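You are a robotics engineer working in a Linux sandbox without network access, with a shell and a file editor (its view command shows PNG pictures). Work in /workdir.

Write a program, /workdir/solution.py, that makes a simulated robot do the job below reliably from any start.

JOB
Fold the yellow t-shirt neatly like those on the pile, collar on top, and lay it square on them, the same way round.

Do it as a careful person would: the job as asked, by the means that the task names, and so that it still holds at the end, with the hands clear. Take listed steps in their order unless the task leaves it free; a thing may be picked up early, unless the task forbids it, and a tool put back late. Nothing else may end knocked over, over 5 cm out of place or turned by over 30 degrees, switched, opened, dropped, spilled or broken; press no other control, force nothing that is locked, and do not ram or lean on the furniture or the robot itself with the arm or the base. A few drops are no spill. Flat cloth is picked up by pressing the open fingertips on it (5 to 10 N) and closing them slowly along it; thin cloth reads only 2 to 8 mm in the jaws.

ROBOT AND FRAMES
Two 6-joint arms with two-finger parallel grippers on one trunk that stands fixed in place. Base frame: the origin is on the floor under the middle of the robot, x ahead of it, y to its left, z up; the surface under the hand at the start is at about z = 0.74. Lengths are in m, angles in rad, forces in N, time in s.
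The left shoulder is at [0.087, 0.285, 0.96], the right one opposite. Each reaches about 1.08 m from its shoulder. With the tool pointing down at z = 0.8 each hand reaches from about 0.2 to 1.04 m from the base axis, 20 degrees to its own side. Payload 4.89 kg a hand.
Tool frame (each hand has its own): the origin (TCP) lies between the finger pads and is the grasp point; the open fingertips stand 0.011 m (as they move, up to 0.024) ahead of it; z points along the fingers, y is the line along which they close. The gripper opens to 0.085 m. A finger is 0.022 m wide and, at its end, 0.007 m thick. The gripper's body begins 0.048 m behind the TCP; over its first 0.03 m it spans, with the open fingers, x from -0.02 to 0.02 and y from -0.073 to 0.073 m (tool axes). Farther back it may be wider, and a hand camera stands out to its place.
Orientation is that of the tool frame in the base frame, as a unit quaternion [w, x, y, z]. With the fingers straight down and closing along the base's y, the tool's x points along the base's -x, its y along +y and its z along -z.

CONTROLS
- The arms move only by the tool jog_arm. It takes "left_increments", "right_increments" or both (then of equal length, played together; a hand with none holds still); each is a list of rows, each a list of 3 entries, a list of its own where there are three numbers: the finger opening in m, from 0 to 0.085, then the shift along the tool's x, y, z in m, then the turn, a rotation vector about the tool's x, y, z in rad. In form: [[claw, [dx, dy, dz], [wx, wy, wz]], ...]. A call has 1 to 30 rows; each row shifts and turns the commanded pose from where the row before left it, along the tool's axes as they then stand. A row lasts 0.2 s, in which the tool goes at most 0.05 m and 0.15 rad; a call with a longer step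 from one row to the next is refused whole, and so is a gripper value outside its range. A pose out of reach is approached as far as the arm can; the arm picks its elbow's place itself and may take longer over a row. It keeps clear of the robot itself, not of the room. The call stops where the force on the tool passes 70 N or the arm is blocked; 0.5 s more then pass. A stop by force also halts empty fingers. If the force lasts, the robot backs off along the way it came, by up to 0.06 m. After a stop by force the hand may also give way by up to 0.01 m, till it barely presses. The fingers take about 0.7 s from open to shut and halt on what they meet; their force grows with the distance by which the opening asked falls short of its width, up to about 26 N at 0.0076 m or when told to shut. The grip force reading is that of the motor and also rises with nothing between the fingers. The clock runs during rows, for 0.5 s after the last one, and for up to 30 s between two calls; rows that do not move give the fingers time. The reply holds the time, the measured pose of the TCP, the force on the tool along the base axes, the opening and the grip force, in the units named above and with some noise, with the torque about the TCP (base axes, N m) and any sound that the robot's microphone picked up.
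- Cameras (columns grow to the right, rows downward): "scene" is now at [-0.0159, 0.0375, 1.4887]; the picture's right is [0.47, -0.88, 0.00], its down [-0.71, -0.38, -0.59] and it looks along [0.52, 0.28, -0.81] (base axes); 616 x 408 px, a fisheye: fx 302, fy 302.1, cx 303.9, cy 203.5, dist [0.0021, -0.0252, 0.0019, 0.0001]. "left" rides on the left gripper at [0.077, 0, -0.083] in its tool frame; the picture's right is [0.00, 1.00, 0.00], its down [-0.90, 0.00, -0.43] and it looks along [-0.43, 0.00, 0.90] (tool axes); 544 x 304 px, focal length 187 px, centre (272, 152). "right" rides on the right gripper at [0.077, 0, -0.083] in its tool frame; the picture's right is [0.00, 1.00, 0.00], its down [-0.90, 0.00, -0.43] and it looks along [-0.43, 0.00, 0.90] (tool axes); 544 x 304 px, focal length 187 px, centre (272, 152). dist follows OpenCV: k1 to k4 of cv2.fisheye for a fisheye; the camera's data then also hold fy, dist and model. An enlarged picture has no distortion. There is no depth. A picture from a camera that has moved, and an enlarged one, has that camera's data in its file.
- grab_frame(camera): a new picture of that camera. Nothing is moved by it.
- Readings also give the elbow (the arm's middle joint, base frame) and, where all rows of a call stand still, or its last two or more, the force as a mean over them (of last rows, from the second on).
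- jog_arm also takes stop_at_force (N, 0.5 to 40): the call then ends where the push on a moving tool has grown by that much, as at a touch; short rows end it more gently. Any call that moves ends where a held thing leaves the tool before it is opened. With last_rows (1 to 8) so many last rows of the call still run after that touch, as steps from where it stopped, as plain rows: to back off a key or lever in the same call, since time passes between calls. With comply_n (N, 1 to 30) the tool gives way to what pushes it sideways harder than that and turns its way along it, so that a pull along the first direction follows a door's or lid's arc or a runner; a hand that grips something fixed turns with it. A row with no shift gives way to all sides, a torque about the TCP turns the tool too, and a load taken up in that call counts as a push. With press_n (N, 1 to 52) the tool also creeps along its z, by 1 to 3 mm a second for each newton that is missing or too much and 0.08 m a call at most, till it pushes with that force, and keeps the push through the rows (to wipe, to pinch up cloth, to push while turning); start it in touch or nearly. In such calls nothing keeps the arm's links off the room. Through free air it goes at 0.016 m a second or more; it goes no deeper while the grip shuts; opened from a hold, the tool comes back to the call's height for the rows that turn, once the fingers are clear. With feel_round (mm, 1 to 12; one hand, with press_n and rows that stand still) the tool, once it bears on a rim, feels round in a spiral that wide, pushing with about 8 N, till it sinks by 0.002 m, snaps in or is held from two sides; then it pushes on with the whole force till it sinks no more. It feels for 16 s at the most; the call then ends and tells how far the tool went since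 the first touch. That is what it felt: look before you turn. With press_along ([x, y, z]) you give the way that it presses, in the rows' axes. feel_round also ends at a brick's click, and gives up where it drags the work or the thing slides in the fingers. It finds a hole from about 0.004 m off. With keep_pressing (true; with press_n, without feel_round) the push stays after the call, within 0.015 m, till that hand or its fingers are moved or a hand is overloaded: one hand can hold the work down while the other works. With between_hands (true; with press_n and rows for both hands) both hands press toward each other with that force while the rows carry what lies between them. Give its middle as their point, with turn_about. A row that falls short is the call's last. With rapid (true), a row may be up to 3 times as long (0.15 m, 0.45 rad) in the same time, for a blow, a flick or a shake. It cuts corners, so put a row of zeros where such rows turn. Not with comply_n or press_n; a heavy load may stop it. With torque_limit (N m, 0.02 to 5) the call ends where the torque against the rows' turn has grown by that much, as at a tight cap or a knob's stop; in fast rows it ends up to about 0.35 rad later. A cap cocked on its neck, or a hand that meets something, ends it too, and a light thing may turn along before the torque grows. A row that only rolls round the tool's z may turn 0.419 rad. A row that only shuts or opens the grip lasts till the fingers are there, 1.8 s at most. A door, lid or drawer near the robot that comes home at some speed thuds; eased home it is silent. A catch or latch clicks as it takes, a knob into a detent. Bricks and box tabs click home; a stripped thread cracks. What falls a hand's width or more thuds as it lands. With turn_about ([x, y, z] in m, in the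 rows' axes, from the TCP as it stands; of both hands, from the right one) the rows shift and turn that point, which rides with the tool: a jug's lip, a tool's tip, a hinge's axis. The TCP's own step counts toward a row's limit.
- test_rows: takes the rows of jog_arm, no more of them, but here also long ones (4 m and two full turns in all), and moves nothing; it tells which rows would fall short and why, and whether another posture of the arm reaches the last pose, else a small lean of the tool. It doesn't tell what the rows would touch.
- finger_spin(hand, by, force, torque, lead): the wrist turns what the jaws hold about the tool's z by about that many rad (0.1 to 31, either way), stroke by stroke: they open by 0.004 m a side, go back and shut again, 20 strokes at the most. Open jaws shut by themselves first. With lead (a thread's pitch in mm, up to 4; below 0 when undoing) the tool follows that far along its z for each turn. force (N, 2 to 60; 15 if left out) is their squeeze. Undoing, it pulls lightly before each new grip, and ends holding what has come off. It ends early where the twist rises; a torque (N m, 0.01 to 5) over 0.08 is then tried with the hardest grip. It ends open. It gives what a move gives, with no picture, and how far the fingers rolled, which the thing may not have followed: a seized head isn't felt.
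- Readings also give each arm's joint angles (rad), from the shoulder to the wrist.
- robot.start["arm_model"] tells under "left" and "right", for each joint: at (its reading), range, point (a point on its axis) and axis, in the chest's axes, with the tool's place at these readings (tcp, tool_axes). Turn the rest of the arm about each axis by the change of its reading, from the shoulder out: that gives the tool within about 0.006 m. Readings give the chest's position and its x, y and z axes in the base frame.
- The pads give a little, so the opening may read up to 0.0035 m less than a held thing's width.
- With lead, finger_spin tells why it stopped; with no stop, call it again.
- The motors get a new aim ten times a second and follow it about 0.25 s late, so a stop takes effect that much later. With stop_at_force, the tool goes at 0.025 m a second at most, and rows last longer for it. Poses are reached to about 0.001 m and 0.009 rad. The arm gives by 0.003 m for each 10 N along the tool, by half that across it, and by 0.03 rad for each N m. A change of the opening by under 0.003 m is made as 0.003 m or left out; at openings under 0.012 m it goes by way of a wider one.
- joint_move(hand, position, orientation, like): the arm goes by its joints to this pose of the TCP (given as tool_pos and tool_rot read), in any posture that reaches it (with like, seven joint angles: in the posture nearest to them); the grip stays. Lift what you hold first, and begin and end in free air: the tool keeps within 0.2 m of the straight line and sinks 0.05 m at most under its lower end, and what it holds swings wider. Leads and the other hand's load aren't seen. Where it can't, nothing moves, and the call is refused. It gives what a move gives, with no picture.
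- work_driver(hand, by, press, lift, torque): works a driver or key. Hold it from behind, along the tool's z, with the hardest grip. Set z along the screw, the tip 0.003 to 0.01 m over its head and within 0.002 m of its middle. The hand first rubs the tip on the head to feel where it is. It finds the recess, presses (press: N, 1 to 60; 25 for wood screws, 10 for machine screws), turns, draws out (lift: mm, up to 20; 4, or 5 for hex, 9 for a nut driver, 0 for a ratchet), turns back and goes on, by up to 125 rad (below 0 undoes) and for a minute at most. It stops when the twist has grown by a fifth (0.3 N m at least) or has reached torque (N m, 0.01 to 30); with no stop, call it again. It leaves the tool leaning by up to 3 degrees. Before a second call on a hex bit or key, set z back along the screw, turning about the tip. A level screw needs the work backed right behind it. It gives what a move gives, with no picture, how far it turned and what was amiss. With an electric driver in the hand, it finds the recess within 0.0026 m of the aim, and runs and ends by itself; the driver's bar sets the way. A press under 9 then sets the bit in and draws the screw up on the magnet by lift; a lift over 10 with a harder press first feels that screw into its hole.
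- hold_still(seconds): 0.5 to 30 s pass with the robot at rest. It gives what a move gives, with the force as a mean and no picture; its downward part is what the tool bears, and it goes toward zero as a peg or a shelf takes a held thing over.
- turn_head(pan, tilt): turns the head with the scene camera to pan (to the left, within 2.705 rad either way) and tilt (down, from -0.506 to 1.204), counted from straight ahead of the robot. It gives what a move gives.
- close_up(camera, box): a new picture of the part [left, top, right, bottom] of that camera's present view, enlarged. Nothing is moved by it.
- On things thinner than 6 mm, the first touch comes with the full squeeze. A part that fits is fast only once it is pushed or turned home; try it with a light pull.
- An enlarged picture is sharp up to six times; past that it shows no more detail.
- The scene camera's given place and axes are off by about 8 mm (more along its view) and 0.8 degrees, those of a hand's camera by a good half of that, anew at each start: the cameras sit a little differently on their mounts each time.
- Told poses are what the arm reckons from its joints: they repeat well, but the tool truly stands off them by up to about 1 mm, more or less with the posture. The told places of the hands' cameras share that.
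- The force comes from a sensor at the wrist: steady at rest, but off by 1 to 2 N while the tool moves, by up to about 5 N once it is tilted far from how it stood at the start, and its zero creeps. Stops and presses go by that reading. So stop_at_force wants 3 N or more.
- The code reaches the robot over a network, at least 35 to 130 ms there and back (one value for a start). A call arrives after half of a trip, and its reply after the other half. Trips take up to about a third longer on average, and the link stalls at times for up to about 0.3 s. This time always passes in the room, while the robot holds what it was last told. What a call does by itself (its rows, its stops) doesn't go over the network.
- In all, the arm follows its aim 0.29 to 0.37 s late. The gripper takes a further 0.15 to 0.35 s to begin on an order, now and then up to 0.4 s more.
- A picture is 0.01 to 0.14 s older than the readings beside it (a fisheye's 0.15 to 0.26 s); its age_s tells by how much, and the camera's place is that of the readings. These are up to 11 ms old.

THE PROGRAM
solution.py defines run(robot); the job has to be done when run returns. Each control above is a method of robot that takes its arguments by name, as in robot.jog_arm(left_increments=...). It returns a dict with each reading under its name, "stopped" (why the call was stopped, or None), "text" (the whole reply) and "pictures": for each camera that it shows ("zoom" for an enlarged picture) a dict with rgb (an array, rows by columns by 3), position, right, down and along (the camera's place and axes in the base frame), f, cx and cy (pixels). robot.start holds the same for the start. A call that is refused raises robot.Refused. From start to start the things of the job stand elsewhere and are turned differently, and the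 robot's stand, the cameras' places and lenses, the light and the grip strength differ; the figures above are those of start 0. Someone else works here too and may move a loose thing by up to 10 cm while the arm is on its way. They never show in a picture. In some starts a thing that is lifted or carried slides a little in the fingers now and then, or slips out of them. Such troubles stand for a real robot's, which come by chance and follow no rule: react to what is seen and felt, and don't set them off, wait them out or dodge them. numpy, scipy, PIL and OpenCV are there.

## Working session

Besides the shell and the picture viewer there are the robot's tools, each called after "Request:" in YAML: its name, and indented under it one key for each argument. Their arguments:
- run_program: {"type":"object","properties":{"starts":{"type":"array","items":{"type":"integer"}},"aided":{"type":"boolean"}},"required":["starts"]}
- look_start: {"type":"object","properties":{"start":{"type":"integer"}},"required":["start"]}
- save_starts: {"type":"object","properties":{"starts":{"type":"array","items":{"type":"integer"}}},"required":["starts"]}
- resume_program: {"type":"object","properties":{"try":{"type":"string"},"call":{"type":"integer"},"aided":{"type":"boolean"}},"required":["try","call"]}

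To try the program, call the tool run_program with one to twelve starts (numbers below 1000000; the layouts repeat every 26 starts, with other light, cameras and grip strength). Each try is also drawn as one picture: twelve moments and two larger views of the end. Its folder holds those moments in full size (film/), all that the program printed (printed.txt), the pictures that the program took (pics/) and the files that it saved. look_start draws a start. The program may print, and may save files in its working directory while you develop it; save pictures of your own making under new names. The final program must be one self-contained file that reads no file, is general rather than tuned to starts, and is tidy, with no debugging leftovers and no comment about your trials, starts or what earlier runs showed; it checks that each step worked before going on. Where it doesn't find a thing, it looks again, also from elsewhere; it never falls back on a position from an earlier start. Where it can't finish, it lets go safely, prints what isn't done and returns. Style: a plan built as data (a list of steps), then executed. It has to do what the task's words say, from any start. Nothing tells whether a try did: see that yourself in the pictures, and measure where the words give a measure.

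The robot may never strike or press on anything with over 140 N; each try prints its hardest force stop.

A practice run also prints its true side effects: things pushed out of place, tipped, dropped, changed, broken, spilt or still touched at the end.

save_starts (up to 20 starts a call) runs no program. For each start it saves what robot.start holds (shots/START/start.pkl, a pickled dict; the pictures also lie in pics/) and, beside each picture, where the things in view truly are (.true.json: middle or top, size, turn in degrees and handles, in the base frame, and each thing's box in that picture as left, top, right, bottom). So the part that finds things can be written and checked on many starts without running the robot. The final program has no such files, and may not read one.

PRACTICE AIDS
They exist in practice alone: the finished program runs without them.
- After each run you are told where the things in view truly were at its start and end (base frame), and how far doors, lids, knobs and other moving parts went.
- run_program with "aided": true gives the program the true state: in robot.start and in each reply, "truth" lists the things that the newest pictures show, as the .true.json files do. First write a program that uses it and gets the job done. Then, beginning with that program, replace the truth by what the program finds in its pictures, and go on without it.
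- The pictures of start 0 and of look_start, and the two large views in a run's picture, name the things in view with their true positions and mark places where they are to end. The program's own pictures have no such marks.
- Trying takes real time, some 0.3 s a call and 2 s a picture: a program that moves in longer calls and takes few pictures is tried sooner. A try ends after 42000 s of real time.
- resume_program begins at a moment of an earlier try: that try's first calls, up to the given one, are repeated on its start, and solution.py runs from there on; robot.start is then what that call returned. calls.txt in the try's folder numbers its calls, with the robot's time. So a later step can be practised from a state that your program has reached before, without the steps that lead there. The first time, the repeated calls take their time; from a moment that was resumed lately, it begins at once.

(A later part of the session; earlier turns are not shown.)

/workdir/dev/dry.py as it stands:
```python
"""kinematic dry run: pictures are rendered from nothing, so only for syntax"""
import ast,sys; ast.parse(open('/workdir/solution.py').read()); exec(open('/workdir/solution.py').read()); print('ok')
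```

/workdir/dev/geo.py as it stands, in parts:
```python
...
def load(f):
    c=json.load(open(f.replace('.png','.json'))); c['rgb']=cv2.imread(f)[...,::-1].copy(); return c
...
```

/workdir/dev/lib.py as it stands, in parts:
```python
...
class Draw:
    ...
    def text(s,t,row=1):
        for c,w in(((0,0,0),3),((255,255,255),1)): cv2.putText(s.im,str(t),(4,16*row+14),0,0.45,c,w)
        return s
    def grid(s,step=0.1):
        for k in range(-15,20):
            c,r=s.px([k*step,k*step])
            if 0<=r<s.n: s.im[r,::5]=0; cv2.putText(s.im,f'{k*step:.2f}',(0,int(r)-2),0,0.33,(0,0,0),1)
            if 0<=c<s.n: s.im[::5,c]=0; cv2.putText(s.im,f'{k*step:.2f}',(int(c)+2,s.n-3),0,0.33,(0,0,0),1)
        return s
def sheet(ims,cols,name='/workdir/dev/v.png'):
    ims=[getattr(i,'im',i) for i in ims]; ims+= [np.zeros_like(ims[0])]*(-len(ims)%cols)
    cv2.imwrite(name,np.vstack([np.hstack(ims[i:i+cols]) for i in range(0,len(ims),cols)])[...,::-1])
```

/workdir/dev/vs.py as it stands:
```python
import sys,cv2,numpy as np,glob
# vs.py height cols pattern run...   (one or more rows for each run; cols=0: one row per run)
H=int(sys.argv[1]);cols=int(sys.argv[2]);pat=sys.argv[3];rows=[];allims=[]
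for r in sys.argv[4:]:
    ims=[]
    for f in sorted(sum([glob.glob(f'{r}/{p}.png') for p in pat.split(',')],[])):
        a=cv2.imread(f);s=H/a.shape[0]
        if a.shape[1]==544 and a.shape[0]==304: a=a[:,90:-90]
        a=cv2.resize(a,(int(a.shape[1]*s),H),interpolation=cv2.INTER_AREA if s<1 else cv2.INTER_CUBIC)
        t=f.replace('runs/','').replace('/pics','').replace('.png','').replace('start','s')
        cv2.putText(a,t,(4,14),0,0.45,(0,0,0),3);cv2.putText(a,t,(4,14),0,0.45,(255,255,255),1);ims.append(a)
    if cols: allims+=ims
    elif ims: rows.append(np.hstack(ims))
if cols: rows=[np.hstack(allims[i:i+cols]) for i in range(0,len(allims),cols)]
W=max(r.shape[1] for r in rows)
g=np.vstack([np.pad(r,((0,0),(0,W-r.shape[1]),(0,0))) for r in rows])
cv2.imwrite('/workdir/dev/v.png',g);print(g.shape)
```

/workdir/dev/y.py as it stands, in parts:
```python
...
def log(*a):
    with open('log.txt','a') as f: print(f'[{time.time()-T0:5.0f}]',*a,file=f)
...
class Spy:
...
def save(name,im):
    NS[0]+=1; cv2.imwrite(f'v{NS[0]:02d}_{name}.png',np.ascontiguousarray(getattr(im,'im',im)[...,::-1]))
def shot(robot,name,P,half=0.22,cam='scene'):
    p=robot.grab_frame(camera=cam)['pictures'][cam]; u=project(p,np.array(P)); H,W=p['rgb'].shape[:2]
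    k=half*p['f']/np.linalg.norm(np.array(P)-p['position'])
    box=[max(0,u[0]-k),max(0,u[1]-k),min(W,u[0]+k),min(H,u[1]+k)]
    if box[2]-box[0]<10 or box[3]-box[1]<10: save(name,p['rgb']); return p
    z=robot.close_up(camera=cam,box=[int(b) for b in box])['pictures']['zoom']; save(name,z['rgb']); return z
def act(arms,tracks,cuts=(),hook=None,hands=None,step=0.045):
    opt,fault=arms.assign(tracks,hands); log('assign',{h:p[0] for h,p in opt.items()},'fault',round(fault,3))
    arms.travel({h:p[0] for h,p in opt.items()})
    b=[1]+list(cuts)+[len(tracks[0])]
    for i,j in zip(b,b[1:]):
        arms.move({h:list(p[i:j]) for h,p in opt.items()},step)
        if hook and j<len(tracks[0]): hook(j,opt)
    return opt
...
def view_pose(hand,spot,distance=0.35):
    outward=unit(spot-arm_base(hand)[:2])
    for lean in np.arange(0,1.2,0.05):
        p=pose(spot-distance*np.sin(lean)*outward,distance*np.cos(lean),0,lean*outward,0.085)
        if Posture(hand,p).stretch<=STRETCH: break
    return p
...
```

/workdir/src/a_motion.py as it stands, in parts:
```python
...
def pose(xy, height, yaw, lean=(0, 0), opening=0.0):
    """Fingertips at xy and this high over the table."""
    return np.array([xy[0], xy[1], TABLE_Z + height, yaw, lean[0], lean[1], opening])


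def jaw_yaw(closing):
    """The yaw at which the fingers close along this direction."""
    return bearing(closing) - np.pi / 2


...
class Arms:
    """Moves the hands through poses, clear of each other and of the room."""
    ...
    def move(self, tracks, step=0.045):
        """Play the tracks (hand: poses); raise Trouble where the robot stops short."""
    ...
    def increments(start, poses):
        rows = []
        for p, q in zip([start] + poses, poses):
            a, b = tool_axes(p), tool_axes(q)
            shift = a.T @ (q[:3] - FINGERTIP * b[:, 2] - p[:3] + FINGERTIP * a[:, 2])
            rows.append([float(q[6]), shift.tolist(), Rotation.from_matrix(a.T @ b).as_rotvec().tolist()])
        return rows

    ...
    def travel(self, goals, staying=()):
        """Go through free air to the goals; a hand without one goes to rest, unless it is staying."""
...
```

View /workdir/dev/v1.png

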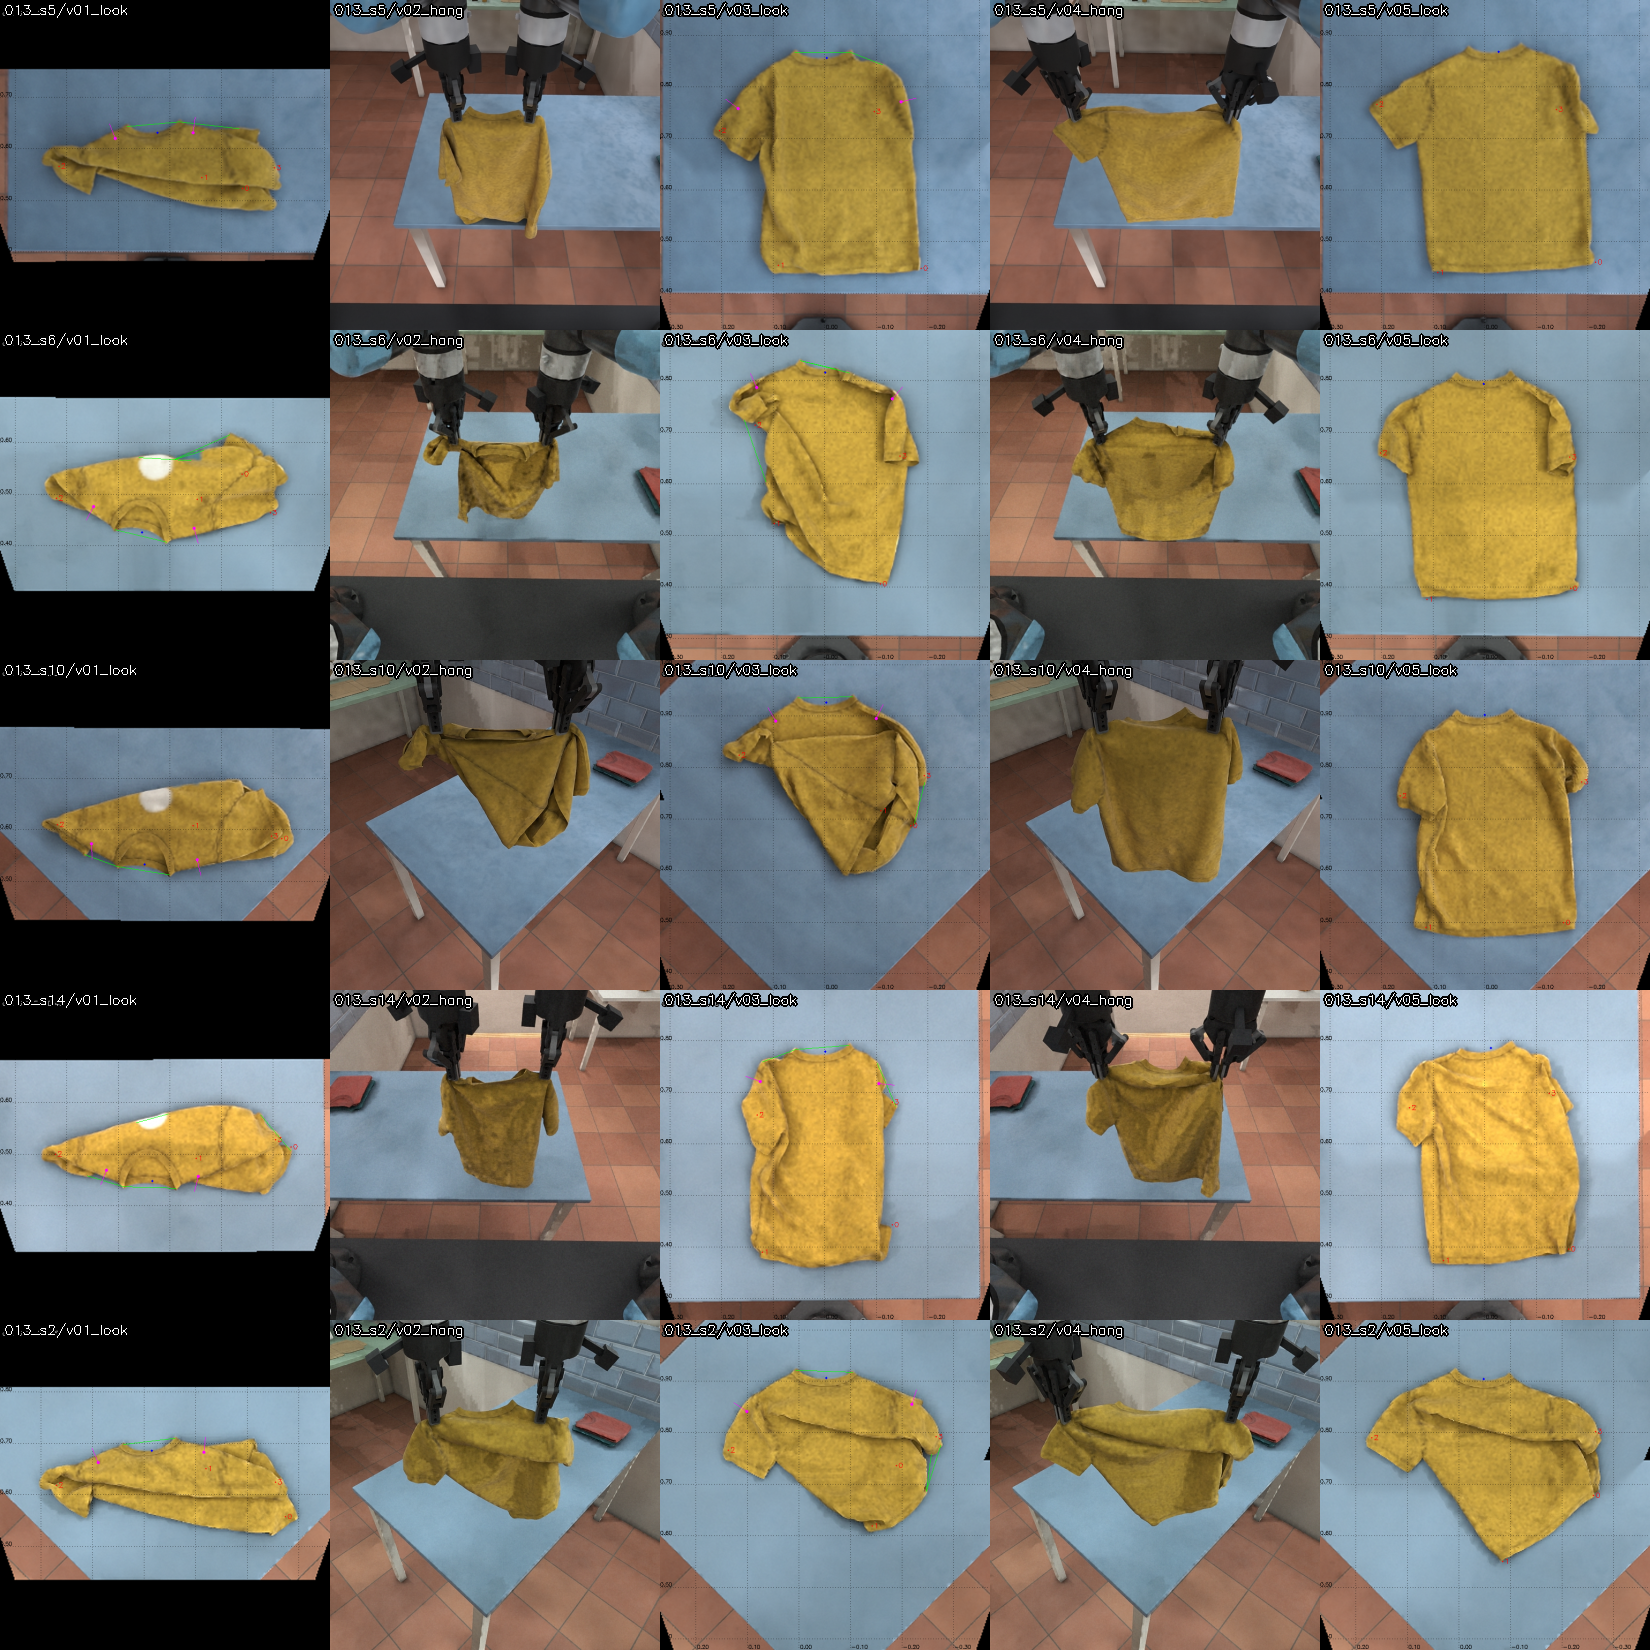

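View /workdir/dev/v.png

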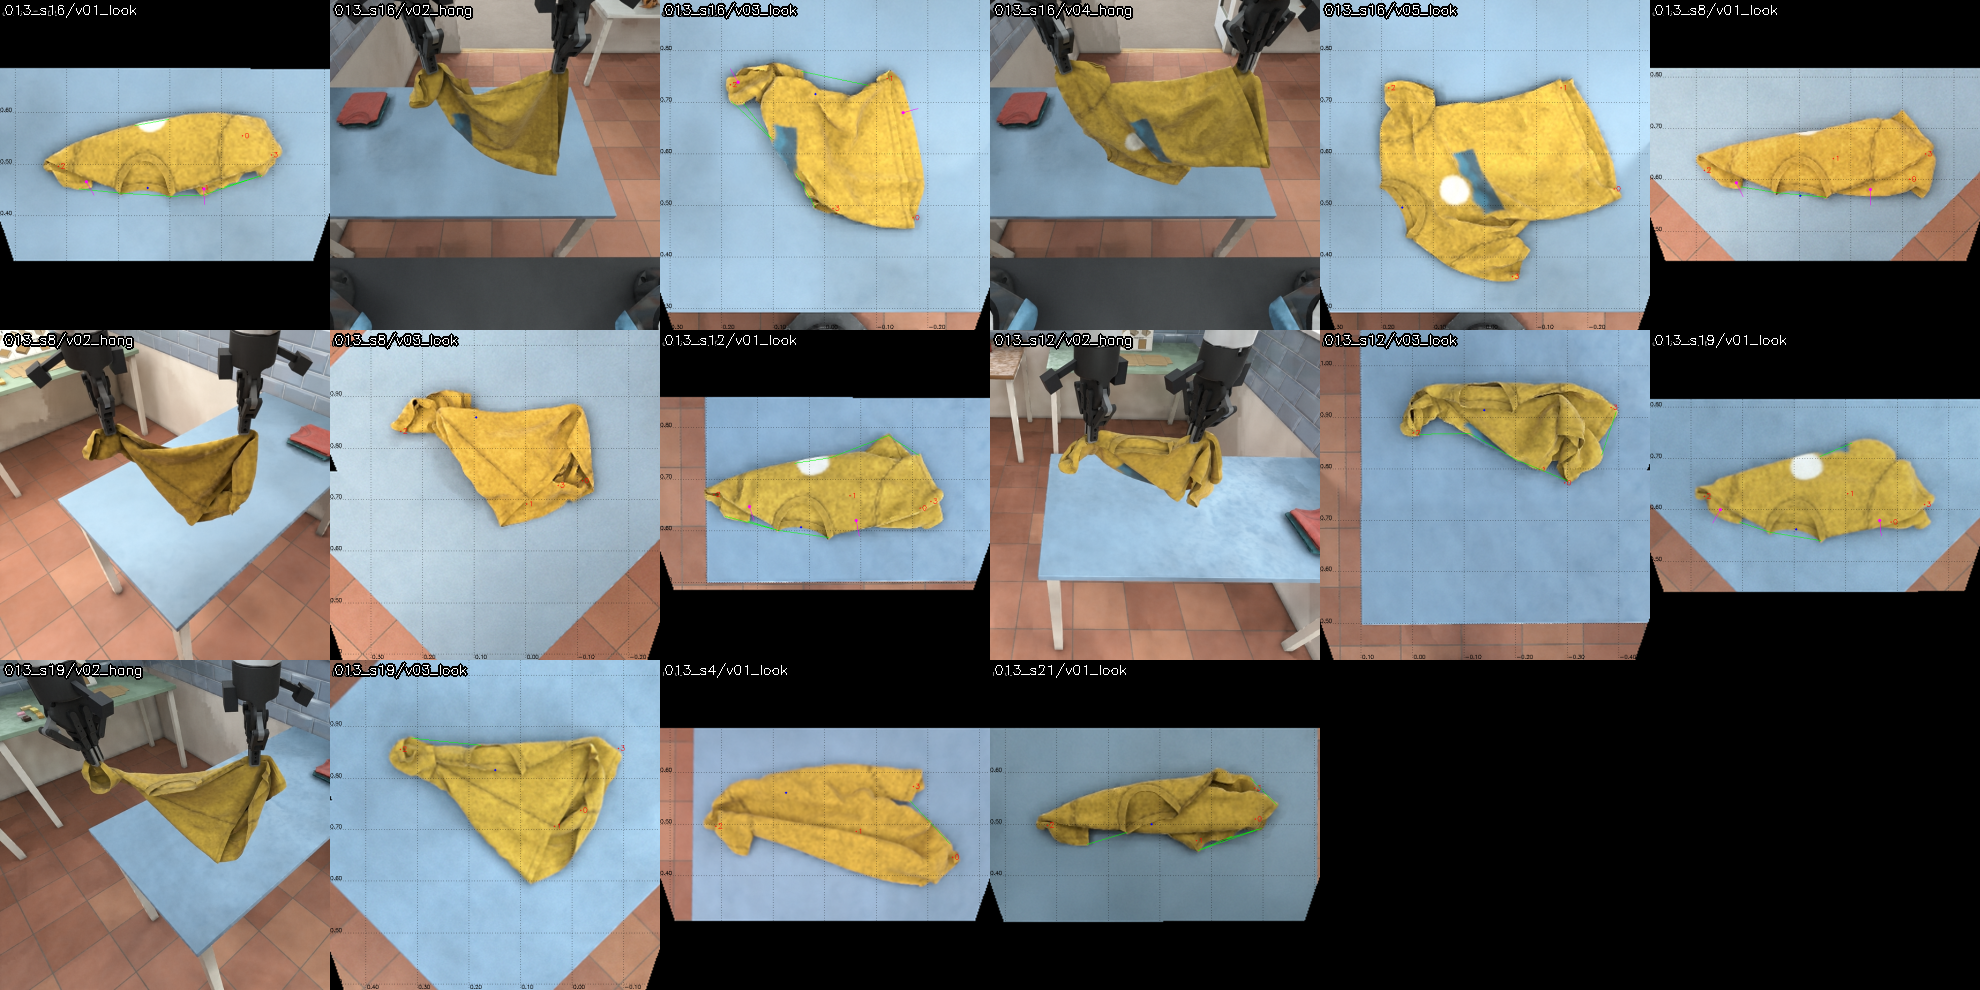

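```bash
cd /workdir; cut -c1-260 runs/013_start0/log.txt | tail -22; for s in 2 4 5 6 10 14; do grep -E "assign|tip" runs/013_start$s/log.txt | head -2| cut -c1-200; done; cat > dev/t4.py <<'E'
exec(open('/workdir/dev/lib.py').read())
import pickle
from scipy.ndimage import gaussian_filter
ims=[]
for f in ['013_start5/look02_before','013_start6/look01_before','013_start16/look01_before','013_start2/look01_before']:
  for f in glob.glob('runs/'+f.split('/')[0]+'/look*before.pkl')[:2]:
    pics,c,t=pickle.load(open(f,'rb'))
    v=Map(pics,t['neck'][:2],0.12,cell=0.001)
    g=np.log(v.rgb[...,0]+v.rgb[...,1]+5); s=1.5
    xx,yy,xy=(gaussian_filter(g,s,order=o) for o in((0,2),(2,0),(1,1)))
    lam=(xx+yy)/2+np.sqrt(((xx-yy)/2)**2+xy**2)
    ims+=[Draw(v,400).text(f[5:]),Draw(v,400,np.dstack([lam*s*s*4000*v.yellow]*3))]
sheet(ims,4)
E
python dev/t4.py
```

```text
[    4] #1 t=2.5 l:[0.6   0.3   1.313] F[-0.3, 0.3, 2.0] w0.0852 r:[ 0.6   -0.3    1.313] F[1.9, 2.5, 1.5] w0.0852 
[   15] #4 t=7.0 l:[0.762 0.18  1.114] F[0.3, -0.1, -0.2] w0.0852 r:[ 0.359 -0.309  1.024] F[0.3, -0.1, -0.1] w0.0852 
[   16] tip [0.734 0.286] [0.152 0.988] [[0.749, 0.148, 0.741], [0.75, 0.207, 0.741], [0.722, 0.27, 0.741], [0.817, 0.136, 0.741]]
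[   16] assign {'left': array([0.732, 0.276, 0.88 , 1.418, 0.   , 0.   , 0.04 ])} fault 0.0
[   23] #6 t=10.3 l:[0.732 0.277 0.905] F[0.3, -0.1, 0.1] w0.0403 r:[ 0.359 -0.308  1.025] F[0.1, 0.0, 0.0] w0.0852 
[  222] #7 t=19.1 l:[ 0.669 -0.093  1.05 ] F[0.0, -0.2, -0.1] w0.0041 r:[ 0.359 -0.308  1.025] F[-0.1, 0.4, -0.2] w0.0852 
[  313] #8 t=23.2 l:[0.669 0.25  0.884] F[0.0, 0.0, -0.7] w0.0401 r:[ 0.359 -0.308  1.025] F[0.2, 0.2, -0.2] w0.0852 
[  323] #9 t=27.0 l:[0.669 0.009 1.113] F[-0.9, -0.2, 0.2] w0.0852 r:[ 0.359 -0.308  1.025] F[0.2, 0.0, -0.1] w0.0852 
[  325] assign {'left': array([ 0.612, -0.034,  0.86 , -1.315,  0.   ,  0.   ,  0.03 ]), 'right': array([0.622, 0.114, 0.86 , 1.106, 0.   , 0.   , 0.03 ])} fault 0.111
[  326] Traceback (most recent call last):
  File "<string>", line 41, in run
  File "solution.py", line 45, in run
    act(arms,tr,[6],lambda j,opt:shot(robot,'hang',[*W,1.0],0.33))
    ~~~^^^^^^^^^^^^^^^^^^^^^^^^^^^^^^^^^^^^^^^^^^^^^^^^^^^^^^^^^^^
  File "<string>", line 33, in act
  File "/workdir/src/a_motion.py", line 264, in travel
    raise Trouble("no clear way for the arms")
<run_path>.Trouble: no clear way for the arms

[   15] tip [ 0.602 -0.128] [-0.494  0.87 ] [[0.702, -0.233, 0.741], [0.667, -0.185, 0.741], [0.606, -0.153, 0.741], [0.763, -0.201, 0.741]]
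[   15] assign {'right': array([ 0.607, -0.137,  0.88 , -1.055,  0.   ,  0.   ,  0.04 ])} fault 0.0
[   17] tip [ 0.58  -0.033] [0.377 0.926] [[0.564, -0.172, 0.741], [0.579, -0.115, 0.741], [0.566, -0.047, 0.741], [0.627, -0.199, 0.741]]
[   17] assign {'right': array([ 0.576, -0.043,  0.88 ,  1.184,  0.   ,  0.   ,  0.04 ])} fault 0.0
[   21] tip [0.638 0.097] [0.299 0.954] [[0.635, -0.051, 0.741], [0.642, 0.008, 0.741], [0.62, 0.073, 0.741], [0.702, -0.069, 0.741]]
[   21] assign {'right': array([0.635, 0.087, 0.88 , 1.267, 0.   , 0.   , 0.04 ])} fault 0.0
[   15] tip [0.542 0.149] [0.214 0.977] [[0.545, 0.008, 0.741], [0.547, 0.067, 0.741], [0.52, 0.13, 0.741], [0.613, -0.005, 0.741]]
[   15] assign {'left': array([ 0.54 ,  0.14 ,  0.88 , -1.786,  0.   ,  0.   ,  0.04 ])} fault 0.0
[   21] tip [ 0.613 -0.039] [-0.489  0.872] [[0.711, -0.137, 0.741], [0.675, -0.089, 0.741], [0.615, -0.058, 0.741], [0.772, -0.104, 0.741]]
[   21] assign {'left': array([ 0.618, -0.047,  0.88 , -1.06 ,  0.   ,  0.   ,  0.04 ])} fault 0.0
[   21] tip [ 0.719 -0.01 ] [-0.49  -0.872] [[0.758, 0.123, 0.741], [0.734, 0.068, 0.741], [0.737, 0.0, 0.741], [0.7, 0.159, 0.741]]
[   21] assign {'right': array([ 0.724, -0.001,  0.88 ,  1.058,  0.   ,  0.   ,  0.04 ])} fault 0.0
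```

View /workdir/dev/v.png

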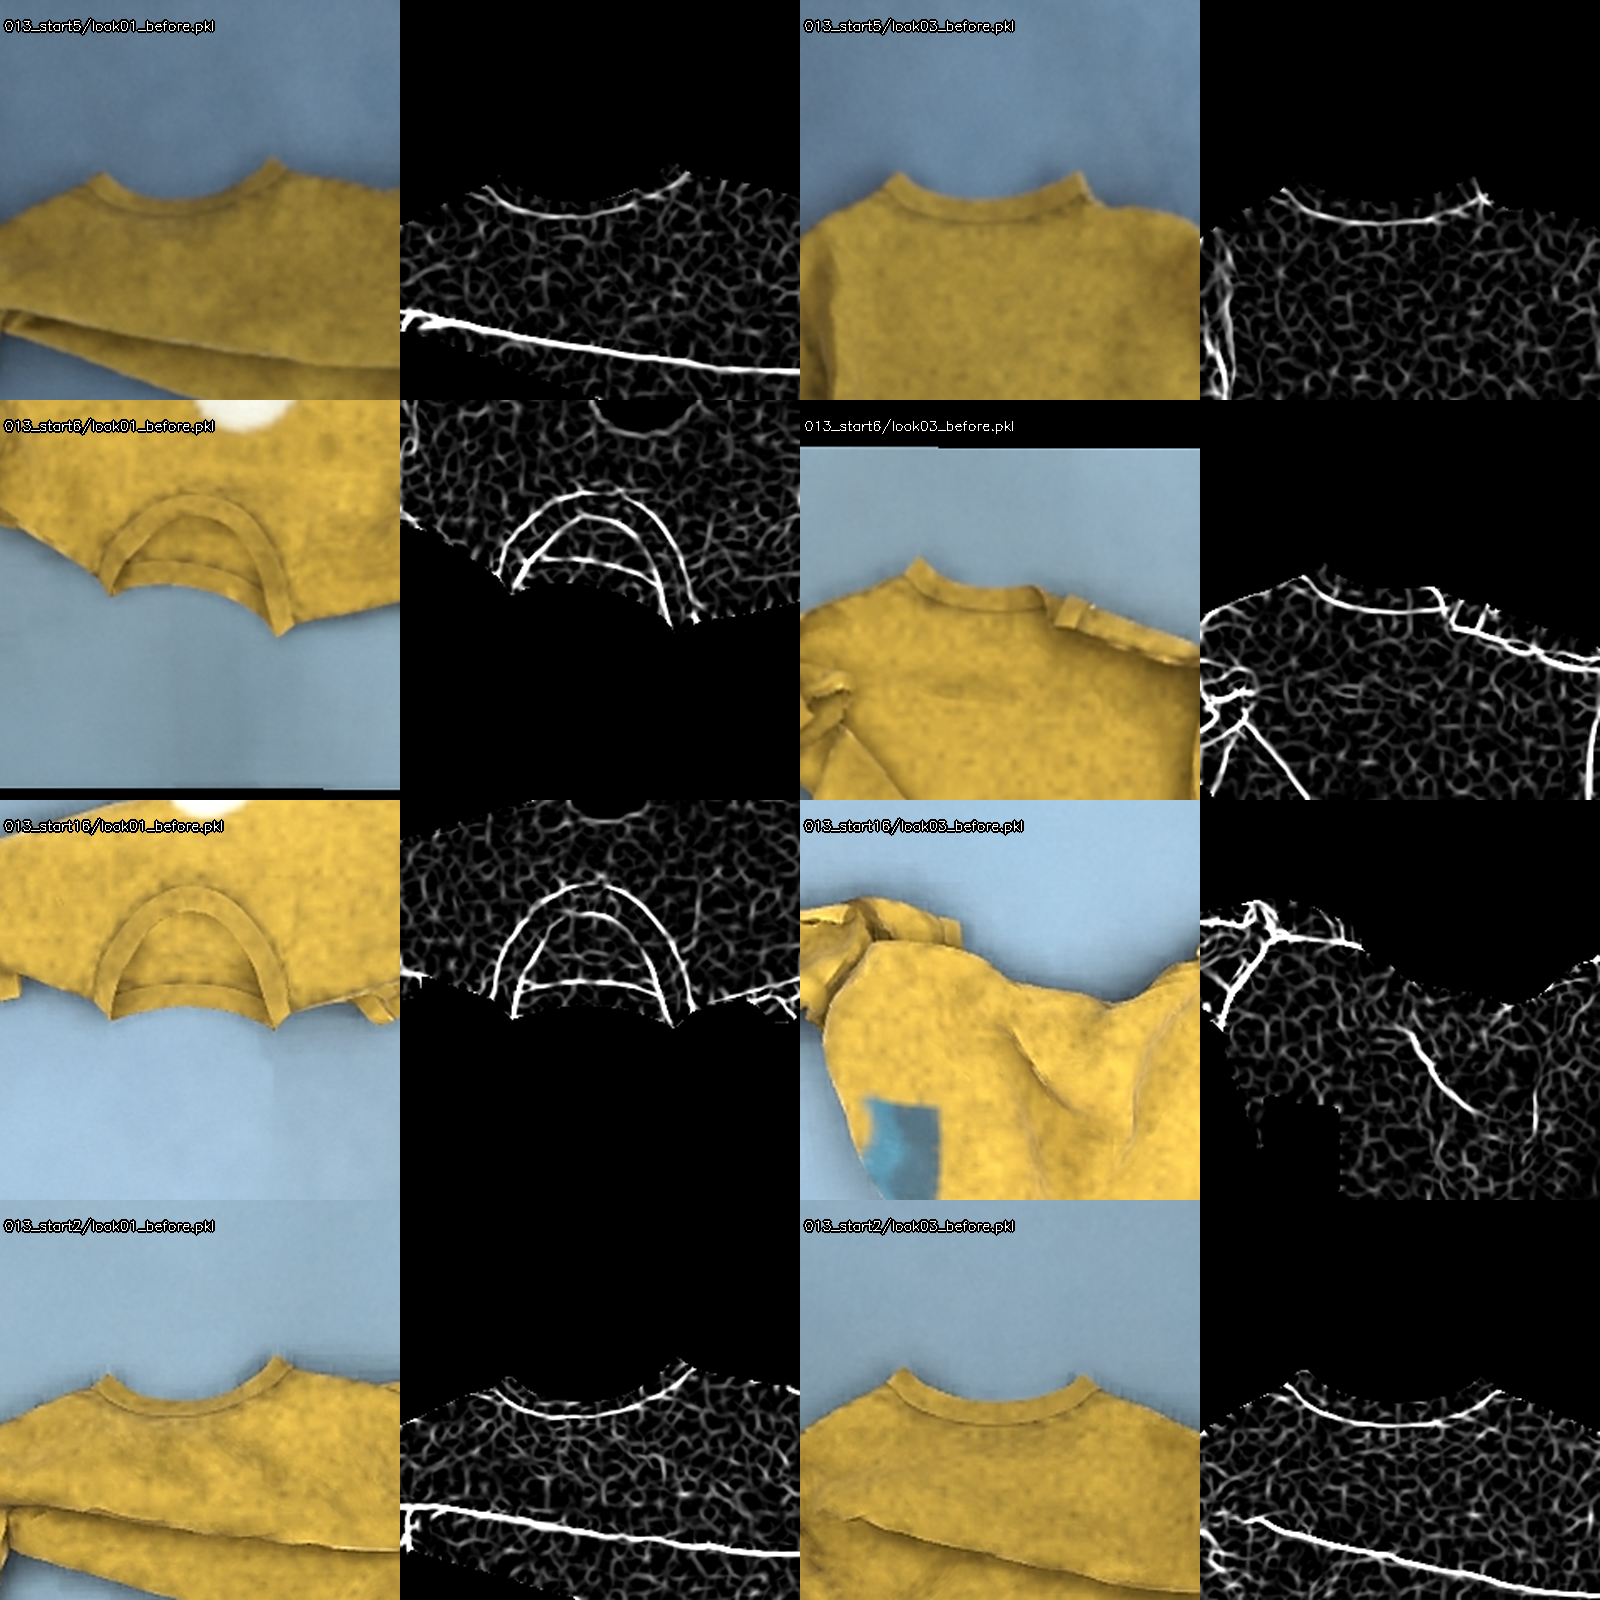

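```bash
cd /workdir; tail -32 runs/010_start29/calls.txt; tail -25 runs/010_start29/log.txt | cut -c1-220; python dev/vs.py 330 5 'v*' runs/010_start29
```

```text
42 83.9 s jog_arm
43 87.3 s jog_arm
44 87.4 s grab_frame
45 87.4 s close_up
46 87.5 s grab_frame
47 87.6 s close_up
48 91.3 s jog_arm
49 95.0 s jog_arm
50 95.0 s grab_frame
51 97.5 s jog_arm
52 97.6 s grab_frame
53 97.7 s grab_frame
54 97.7 s close_up
55 103.6 s jog_arm
56 105.0 s turn_head
57 105.1 s grab_frame
58 105.2 s grab_frame
59 105.2 s close_up
60 107.0 s jog_arm
61 107.0 s grab_frame
62 107.0 s grab_frame
63 107.1 s close_up
64 108.8 s jog_arm
65 108.9 s grab_frame
66 108.9 s grab_frame
67 109.0 s close_up
68 110.9 s jog_arm
69 114.4 s jog_arm
70 114.4 s grab_frame
71 114.5 s close_up
72 114.6 s grab_frame
73 114.6 s close_up
[  282] t=83.9 l:[0.801 0.055 0.894] F[0.0, 0.4, 1.4] w0.0252 r:[ 0.803 -0.069  0.893] F[0.1, 0.9, 0.0] w0.0248 
[  289] t=87.3 l:[ 0.692 -0.018  1.163] F[-0.3, 0.3, 0.8] w0.0852 r:[ 0.36  -0.31   1.023] F[0.1, 0.3, -0.3] w0.0248 
[  291]   truth {'top_z': 0.784, 'own_corners': [[0.812, -0.026, 0.742], [0.791, 0.004, 0.743], [0.732, -0.021, 0.744], [0.696, 0.011, 0.754]], 'neck': [0.788, -0.003, 0.742], 'lies_open': 0.25}
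[  294]   truth {'top_z': 0.784, 'own_corners': [[0.812, -0.026, 0.742], [0.791, 0.004, 0.743], [0.732, -0.021, 0.744], [0.696, 0.011, 0.754]], 'neck': [0.788, -0.003, 0.742], 'lies_open': 0.25}
[  295] K [ 0.59  -0.007] [ 0.616 -0.006] 0.2187887180895059
[  295] assign {'right': array([ 0.566, -0.007,  0.86 ,  1.586,  0.9  ,  0.013,  0.05 ])} fault 0.0
[  304] t=91.3 l:[0.361 0.311 1.023] F[-0.3, 0.1, 0.4] w0.0852 r:[ 0.545 -0.007  0.873] F[-1.8, -0.4, 1.0] w0.0496 
[  358] t=95.0 l:[0.361 0.311 1.023] F[0.0, -0.4, 0.2] w0.0852 r:[ 0.598 -0.007  0.779] F[-2.2, -0.2, 0.7] w0.0068 
[  362]   truth {'top_z': 0.782, 'own_corners': [[0.807, -0.024, 0.742], [0.786, 0.003, 0.744], [0.732, -0.021, 0.744], [0.693, 0.01, 0.754]], 'neck': [0.788, -0.003, 0.742], 'lies_open': 0.24}
[  413] t=97.5 l:[0.361 0.311 1.023] F[0.5, 0.2, 0.6] w0.0852 r:[ 0.754 -0.004  1.015] F[0.7, 0.2, -1.0] w0.0068 
[  415]   truth {'top_z': 1.012, 'own_corners': [[0.769, -0.028, 0.776], [0.761, 0.009, 0.812], [0.729, -0.013, 0.848], [0.748, 0.021, 0.889]], 'neck': [0.734, 0.01, 0.799], 'lies_open': 0.1}
[  418]   truth {'top_z': 1.012, 'own_corners': [[0.765, -0.028, 0.775], [0.757, 0.01, 0.812], [0.726, -0.013, 0.848], [0.746, 0.021, 0.889]], 'neck': [0.729, 0.01, 0.799], 'lies_open': 0.1}
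[  520] t=103.6 l:[0.362 0.311 1.023] F[0.2, 0.5, 0.5] w0.0852 r:[ 0.715 -0.662  1.032] F[0.4, 0.2, -1.2] w0.0064 
[  547]   truth {'top_z': 1.03, 'own_corners': [[0.654, -0.631, 0.784], [0.715, -0.675, 0.829], [0.75, -0.651, 0.864], [0.721, -0.689, 0.902]], 'neck': [0.762, -0.675, 0.818], 'lies_open': 0.1}
[  550]   truth {'top_z': 1.03, 'own_corners': [[0.654, -0.63, 0.784], [0.715, -0.675, 0.829], [0.75, -0.65, 0.864], [0.722, -0.689, 0.902]], 'neck': [0.763, -0.675, 0.818], 'lies_open': 0.1}
[  582] t=107.0 l:[0.361 0.311 1.023] F[0.5, 0.1, 0.6] w0.0852 r:[ 0.565 -0.664  0.941] F[-0.9, 0.3, -0.3] w0.0064 
[  583]   truth {'top_z': 0.941, 'own_corners': [[0.655, -0.631, 0.783], [0.645, -0.674, 0.788], [0.658, -0.645, 0.806], [0.611, -0.683, 0.822]], 'neck': [0.677, -0.666, 0.755], 'lies_open': 0.15}
[  586]   truth {'top_z': 0.941, 'own_corners': [[0.655, -0.631, 0.783], [0.645, -0.674, 0.788], [0.658, -0.645, 0.806], [0.611, -0.683, 0.821]], 'neck': [0.677, -0.666, 0.755], 'lies_open': 0.15}
[  620] t=108.8 l:[0.361 0.311 1.023] F[0.4, -0.3, 1.0] w0.0852 r:[ 0.442 -0.667  0.818] F[-1.3, 0.1, 1.0] w0.006 
[  622]   truth {'top_z': 0.827, 'own_corners': [[0.657, -0.626, 0.783], [0.626, -0.678, 0.798], [0.601, -0.65, 0.821], [0.563, -0.692, 0.802]], 'neck': [0.647, -0.665, 0.786], 'lies_open': 0.25}
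[  624]   truth {'top_z': 0.827, 'own_corners': [[0.657, -0.626, 0.783], [0.626, -0.678, 0.798], [0.601, -0.65, 0.821], [0.563, -0.692, 0.802]], 'neck': [0.647, -0.665, 0.786], 'lies_open': 0.25}
[  644] t=110.9 l:[0.361 0.311 1.023] F[0.2, 0.2, -0.1] w0.0852 r:[ 0.404 -0.667  0.931] F[-0.5, -0.4, 0.3] w0.0352 
[  649] t=114.4 l:[0.361 0.311 1.023] F[0.2, 0.4, -0.5] w0.0852 r:[ 0.56  -0.664  1.163] F[0.7, 0.1, -0.5] w0.0852 
[  650]   truth {'top_z': 0.825, 'own_corners': [[0.657, -0.627, 0.783], [0.627, -0.678, 0.797], [0.603, -0.649, 0.82], [0.565, -0.691, 0.802]], 'neck': [0.646, -0.665, 0.784], 'lies_open': 0.25}
[  652]   truth {'top_z': 0.825, 'own_corners': [[0.657, -0.627, 0.783], [0.627, -0.678, 0.797], [0.603, -0.649, 0.82], [0.565, -0.691, 0.802]], 'neck': [0.646, -0.665, 0.784], 'lies_open': 0.25}
(990, 1845, 3)
```

View /workdir/dev/v.png

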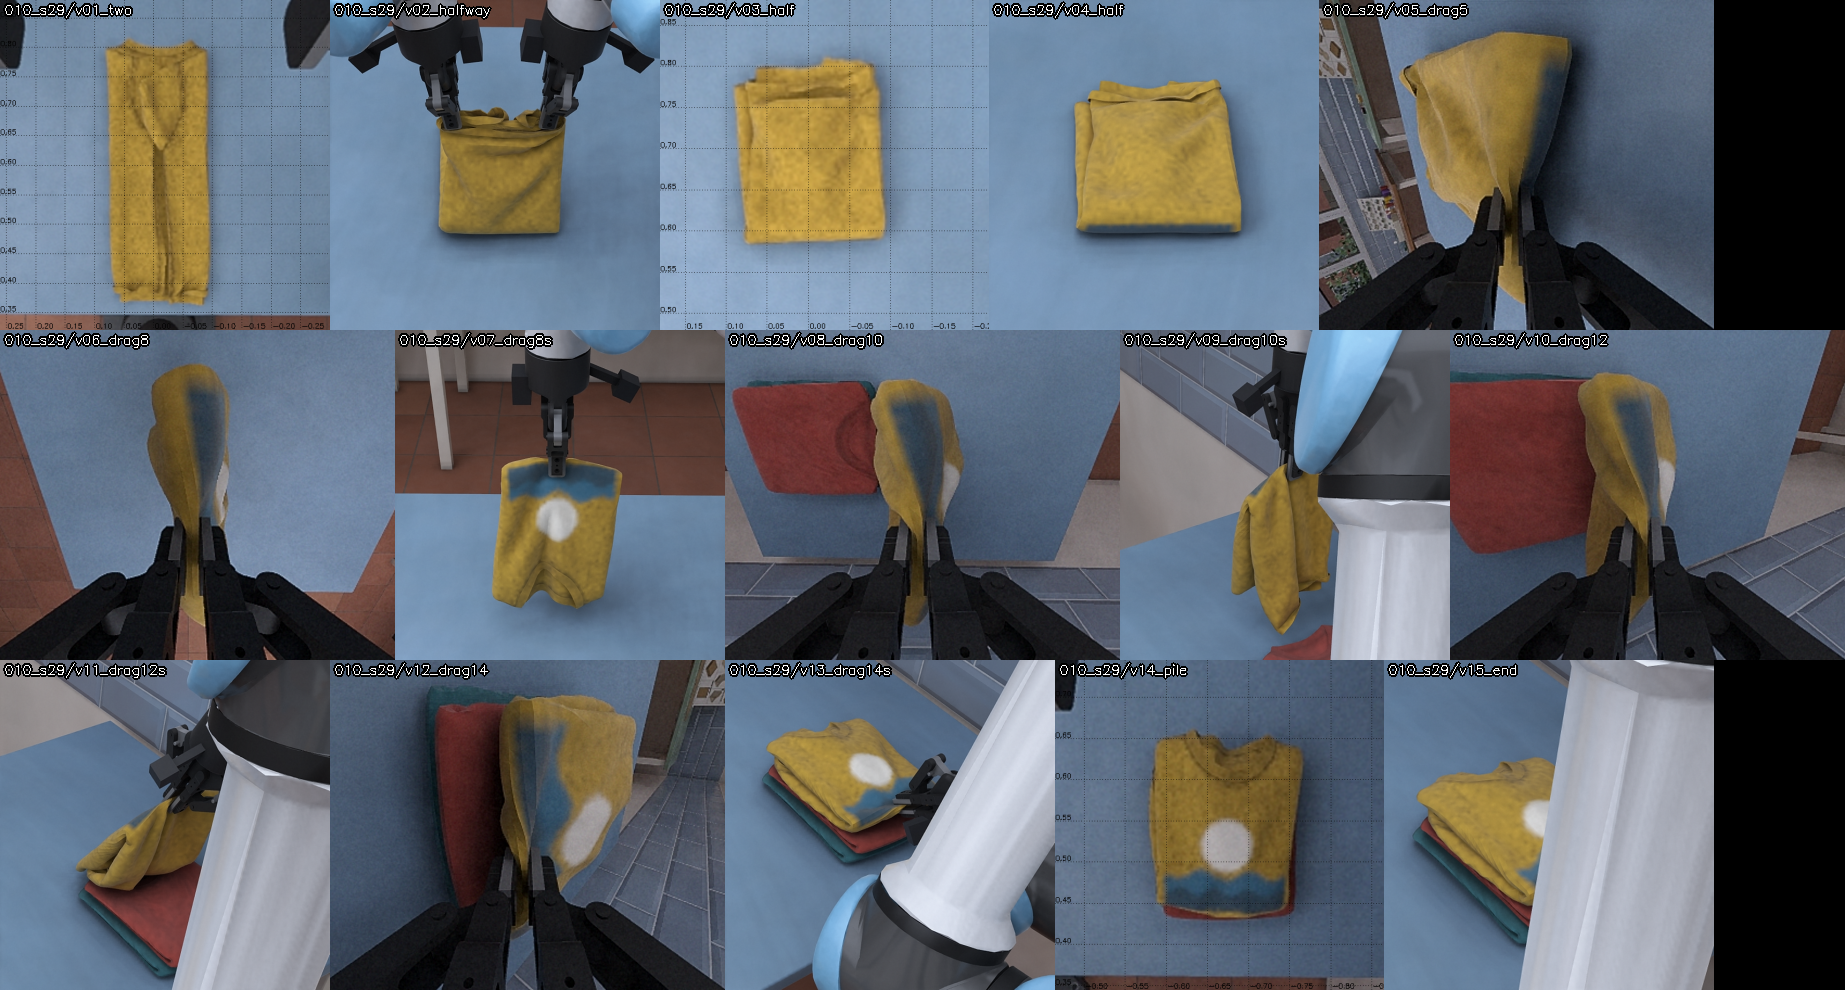

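```bash
cd /workdir; cat > solution.py <<'E'
exec(open('/workdir/dev/y.py').read())
@guarded
def run(robot):
    robot=Spy(robot); arms=Arms(robot); h='right'; pc=np.array([0.545,-0.665])
    p0=arms.at[h].copy(); log(p0)
    def rel(dx=0,dy=0,dz=0,op=0): return p0+[dx,dy,dz,0,0,0,op]
    def see(name):
        shot(robot,name,[0.52,-0.665,0.8],0.2); log(name,robot.tee)
    def top(name):
        arms.travel({h:view_pose(h,pc)})
        v=Map([robot.close_up(camera=h,box=[172,0,372,168])['pictures']['zoom']],pc,0.2,0.06,0.001)
        save(name,Draw(v,400).grid(0.05)); robot.grab_frame(camera=h); log(name,robot.tee)
    arms.move({h:[rel(-0.08)]},0.02); see('back')
    arms.move({h:[rel(-0.04)]},0.01); see('push4')
    arms.move({h:[rel(0)]},0.01); see('push8')
    arms.move({h:[rel(0,0.04)]},0.01); see('side')
    arms.move({h:[rel(0,0.04,0.002,0.035),rel(-0.045,0.04,0.002,0.035),rel(-0.045,0.04,0.1,0.035)]})
    top('released')
    y=jaw_yaw([1,0]); m=pc+[0,0.02]
    act(arms,[[pose(m,0.14,y,opening=0.085),pose(m,0.075,y,opening=0.085),pose(m,0.054,y,opening=0.085),pose(m-[0,0.015],0.054,y,opening=0.085),pose(m-[0,0.03],0.054,y,opening=0.085),pose(m-[0,0.03],0.14,y,opening=0.085)]],[3,5],hands=(h,))
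    top('pressed')
    y=0; m=pc-[0.14,0]
    act(arms,[[pose(m,0.14,y,opening=0.085),pose(m,0.046,y,opening=0.085)]+[pose(m+[d,0],0.046,y,opening=0.085) for d in(0.015,0.025,0.035,0.045,0.055,0.04)]+[pose(m+[0.04,0],0.14,y,opening=0.085)]],hands=(h,))
    top('nudged')
E
python dev/dry.py
```

```text
ok
```

Request:
resume_program:
  try: "010_start29"
  call: 64
  aided: true

```text
start 29: the program ran to its end; ended at 110 s after 1 calls; force stops 0; side effects: wj tee is still touched; picture: runs/014_start29/film.png
truly, at the start (base frame, m): yellow t-shirt middle [0.593, 0.069, 0.774], its own corners (two of the hem, then the upper outer ends) [[0.576, 0.036, 0.741], [0.576, 0.096, 0.741], [0.546, 0.158, 0.741], [0.644, 0.026, 0.741]], the middle of its top edge [0.589, 0.1, 0.803], 17% lying open
truly, at the end (base frame, m): yellow t-shirt middle [0.489, -0.662, 0.798], its own corners (two of the hem, then the upper outer ends) [[0.618, -0.61, 0.783], [0.57, -0.679, 0.795], [0.542, -0.652, 0.819], [0.504, -0.694, 0.801]], the middle of its top edge [0.589, -0.669, 0.788], 25% lying open; folded red t-shirt middle [0.545, -0.665, 0.771], turned -89.0 degrees; folded teal t-shirt middle [0.555, -0.661, 0.75], turned -91.0 degrees
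EXC <run_path>.Trouble: the right hand fell short
```

```bash
cd /workdir; cat runs/014_start29/log.txt | cut -c1-250; cat runs/014_start29/calls.txt | tail -3
```

```text
[  430] [ 0.46  -0.667  0.803 -1.558  0.893  0.01   0.   ]
[  466] #1 t=110.3 l:[0.361 0.311 1.023] F[0.2, -0.1, 0.8] w0.0852 r:[ 0.383 -0.666  0.818] F[-1.2, -0.2, 1.7] w0.006 
[  466] Traceback (most recent call last):
  File "<string>", line 41, in run
  File "solution.py", line 13, in run
    arms.move({h:[rel(-0.08)]},0.02); see('back')
    ~~~~~~~~~^^^^^^^^^^^^^^^^^^^^^^^
  File "/workdir/src/a_motion.py", line 191, in move
    raise Trouble(f"the {hand} hand fell short")
<run_path>.Trouble: the right hand fell short

63 107.1 s close_up
64 108.8 s jog_arm
65 110.3 s jog_arm
```

```bash
cd /workdir; python - <<'E'
s=open('solution.py').read()
s=s.replace("    arms.move({h:[rel(-0.08)]},0.02); see('back')\n    arms.move({h:[rel(-0.04)]},0.01); see('push4')\n    arms.move({h:[rel(0)]},0.01); see('push8')\n",
'''    import pickle; R=[]
    for yy in(-0.75,-0.665,-0.55,-0.42,-0.3):
      for lean in(0.3,0.6,0.9):
        for yaw in(-np.pi/2,np.pi/2):
          ps=[pose([0.55,-0.6],0.2,-np.pi/2),pose([0.55,-0.6],0.2,0),pose([0.55,yy],0.2,yaw,(lean,0))]+[pose([x,yy],0.062,yaw,(lean,0)) for x in np.arange(0.55,0.2,-0.02)]
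          r=robot.test_rows(right_increments=Arms.increments(p0,ps)); R.append((yy,lean,yaw,ps,r['text'])); log(yy,lean,round(yaw,1),r['text'][:260].replace('\\n',' '))
    pickle.dump(R,open('rows.pkl','wb'))
    arms.move({h:[rel(-0.05)]},0.02); see('back')
    arms.move({h:[rel(0)]},0.01); see('push5')
    arms.move({h:[rel(0.04)]},0.01); see('push9')
    arms.move({h:[rel(0)]},0.02)
''')
open('solution.py','w').write(s)
E
python dev/dry.py
```

```text
ok
```

Request:
resume_program:
  try: "010_start29"
  call: 64
  aided: true

```text
start 29: the program ran to its end; ended at 119 s after 44 calls; force stops 0; side effects: none; picture: runs/015_start29/film.png
truly, at the start (base frame, m): yellow t-shirt middle [0.593, 0.069, 0.774], its own corners (two of the hem, then the upper outer ends) [[0.576, 0.036, 0.741], [0.576, 0.096, 0.741], [0.546, 0.158, 0.741], [0.644, 0.026, 0.741]], the middle of its top edge [0.589, 0.1, 0.803], 17% lying open
truly, at the end (base frame, m): yellow t-shirt middle [0.542, -0.643, 0.798], its own corners (two of the hem, then the upper outer ends) [[0.656, -0.608, 0.782], [0.62, -0.672, 0.799], [0.597, -0.64, 0.815], [0.553, -0.679, 0.8]], the middle of its top edge [0.639, -0.666, 0.784], 26% lying open; folded red t-shirt middle [0.545, -0.665, 0.771], turned -89.0 degrees; folded teal t-shirt middle [0.555, -0.661, 0.75], turned -91.0 degrees
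EXC <run_path>.Trouble: the right hand fell short
```

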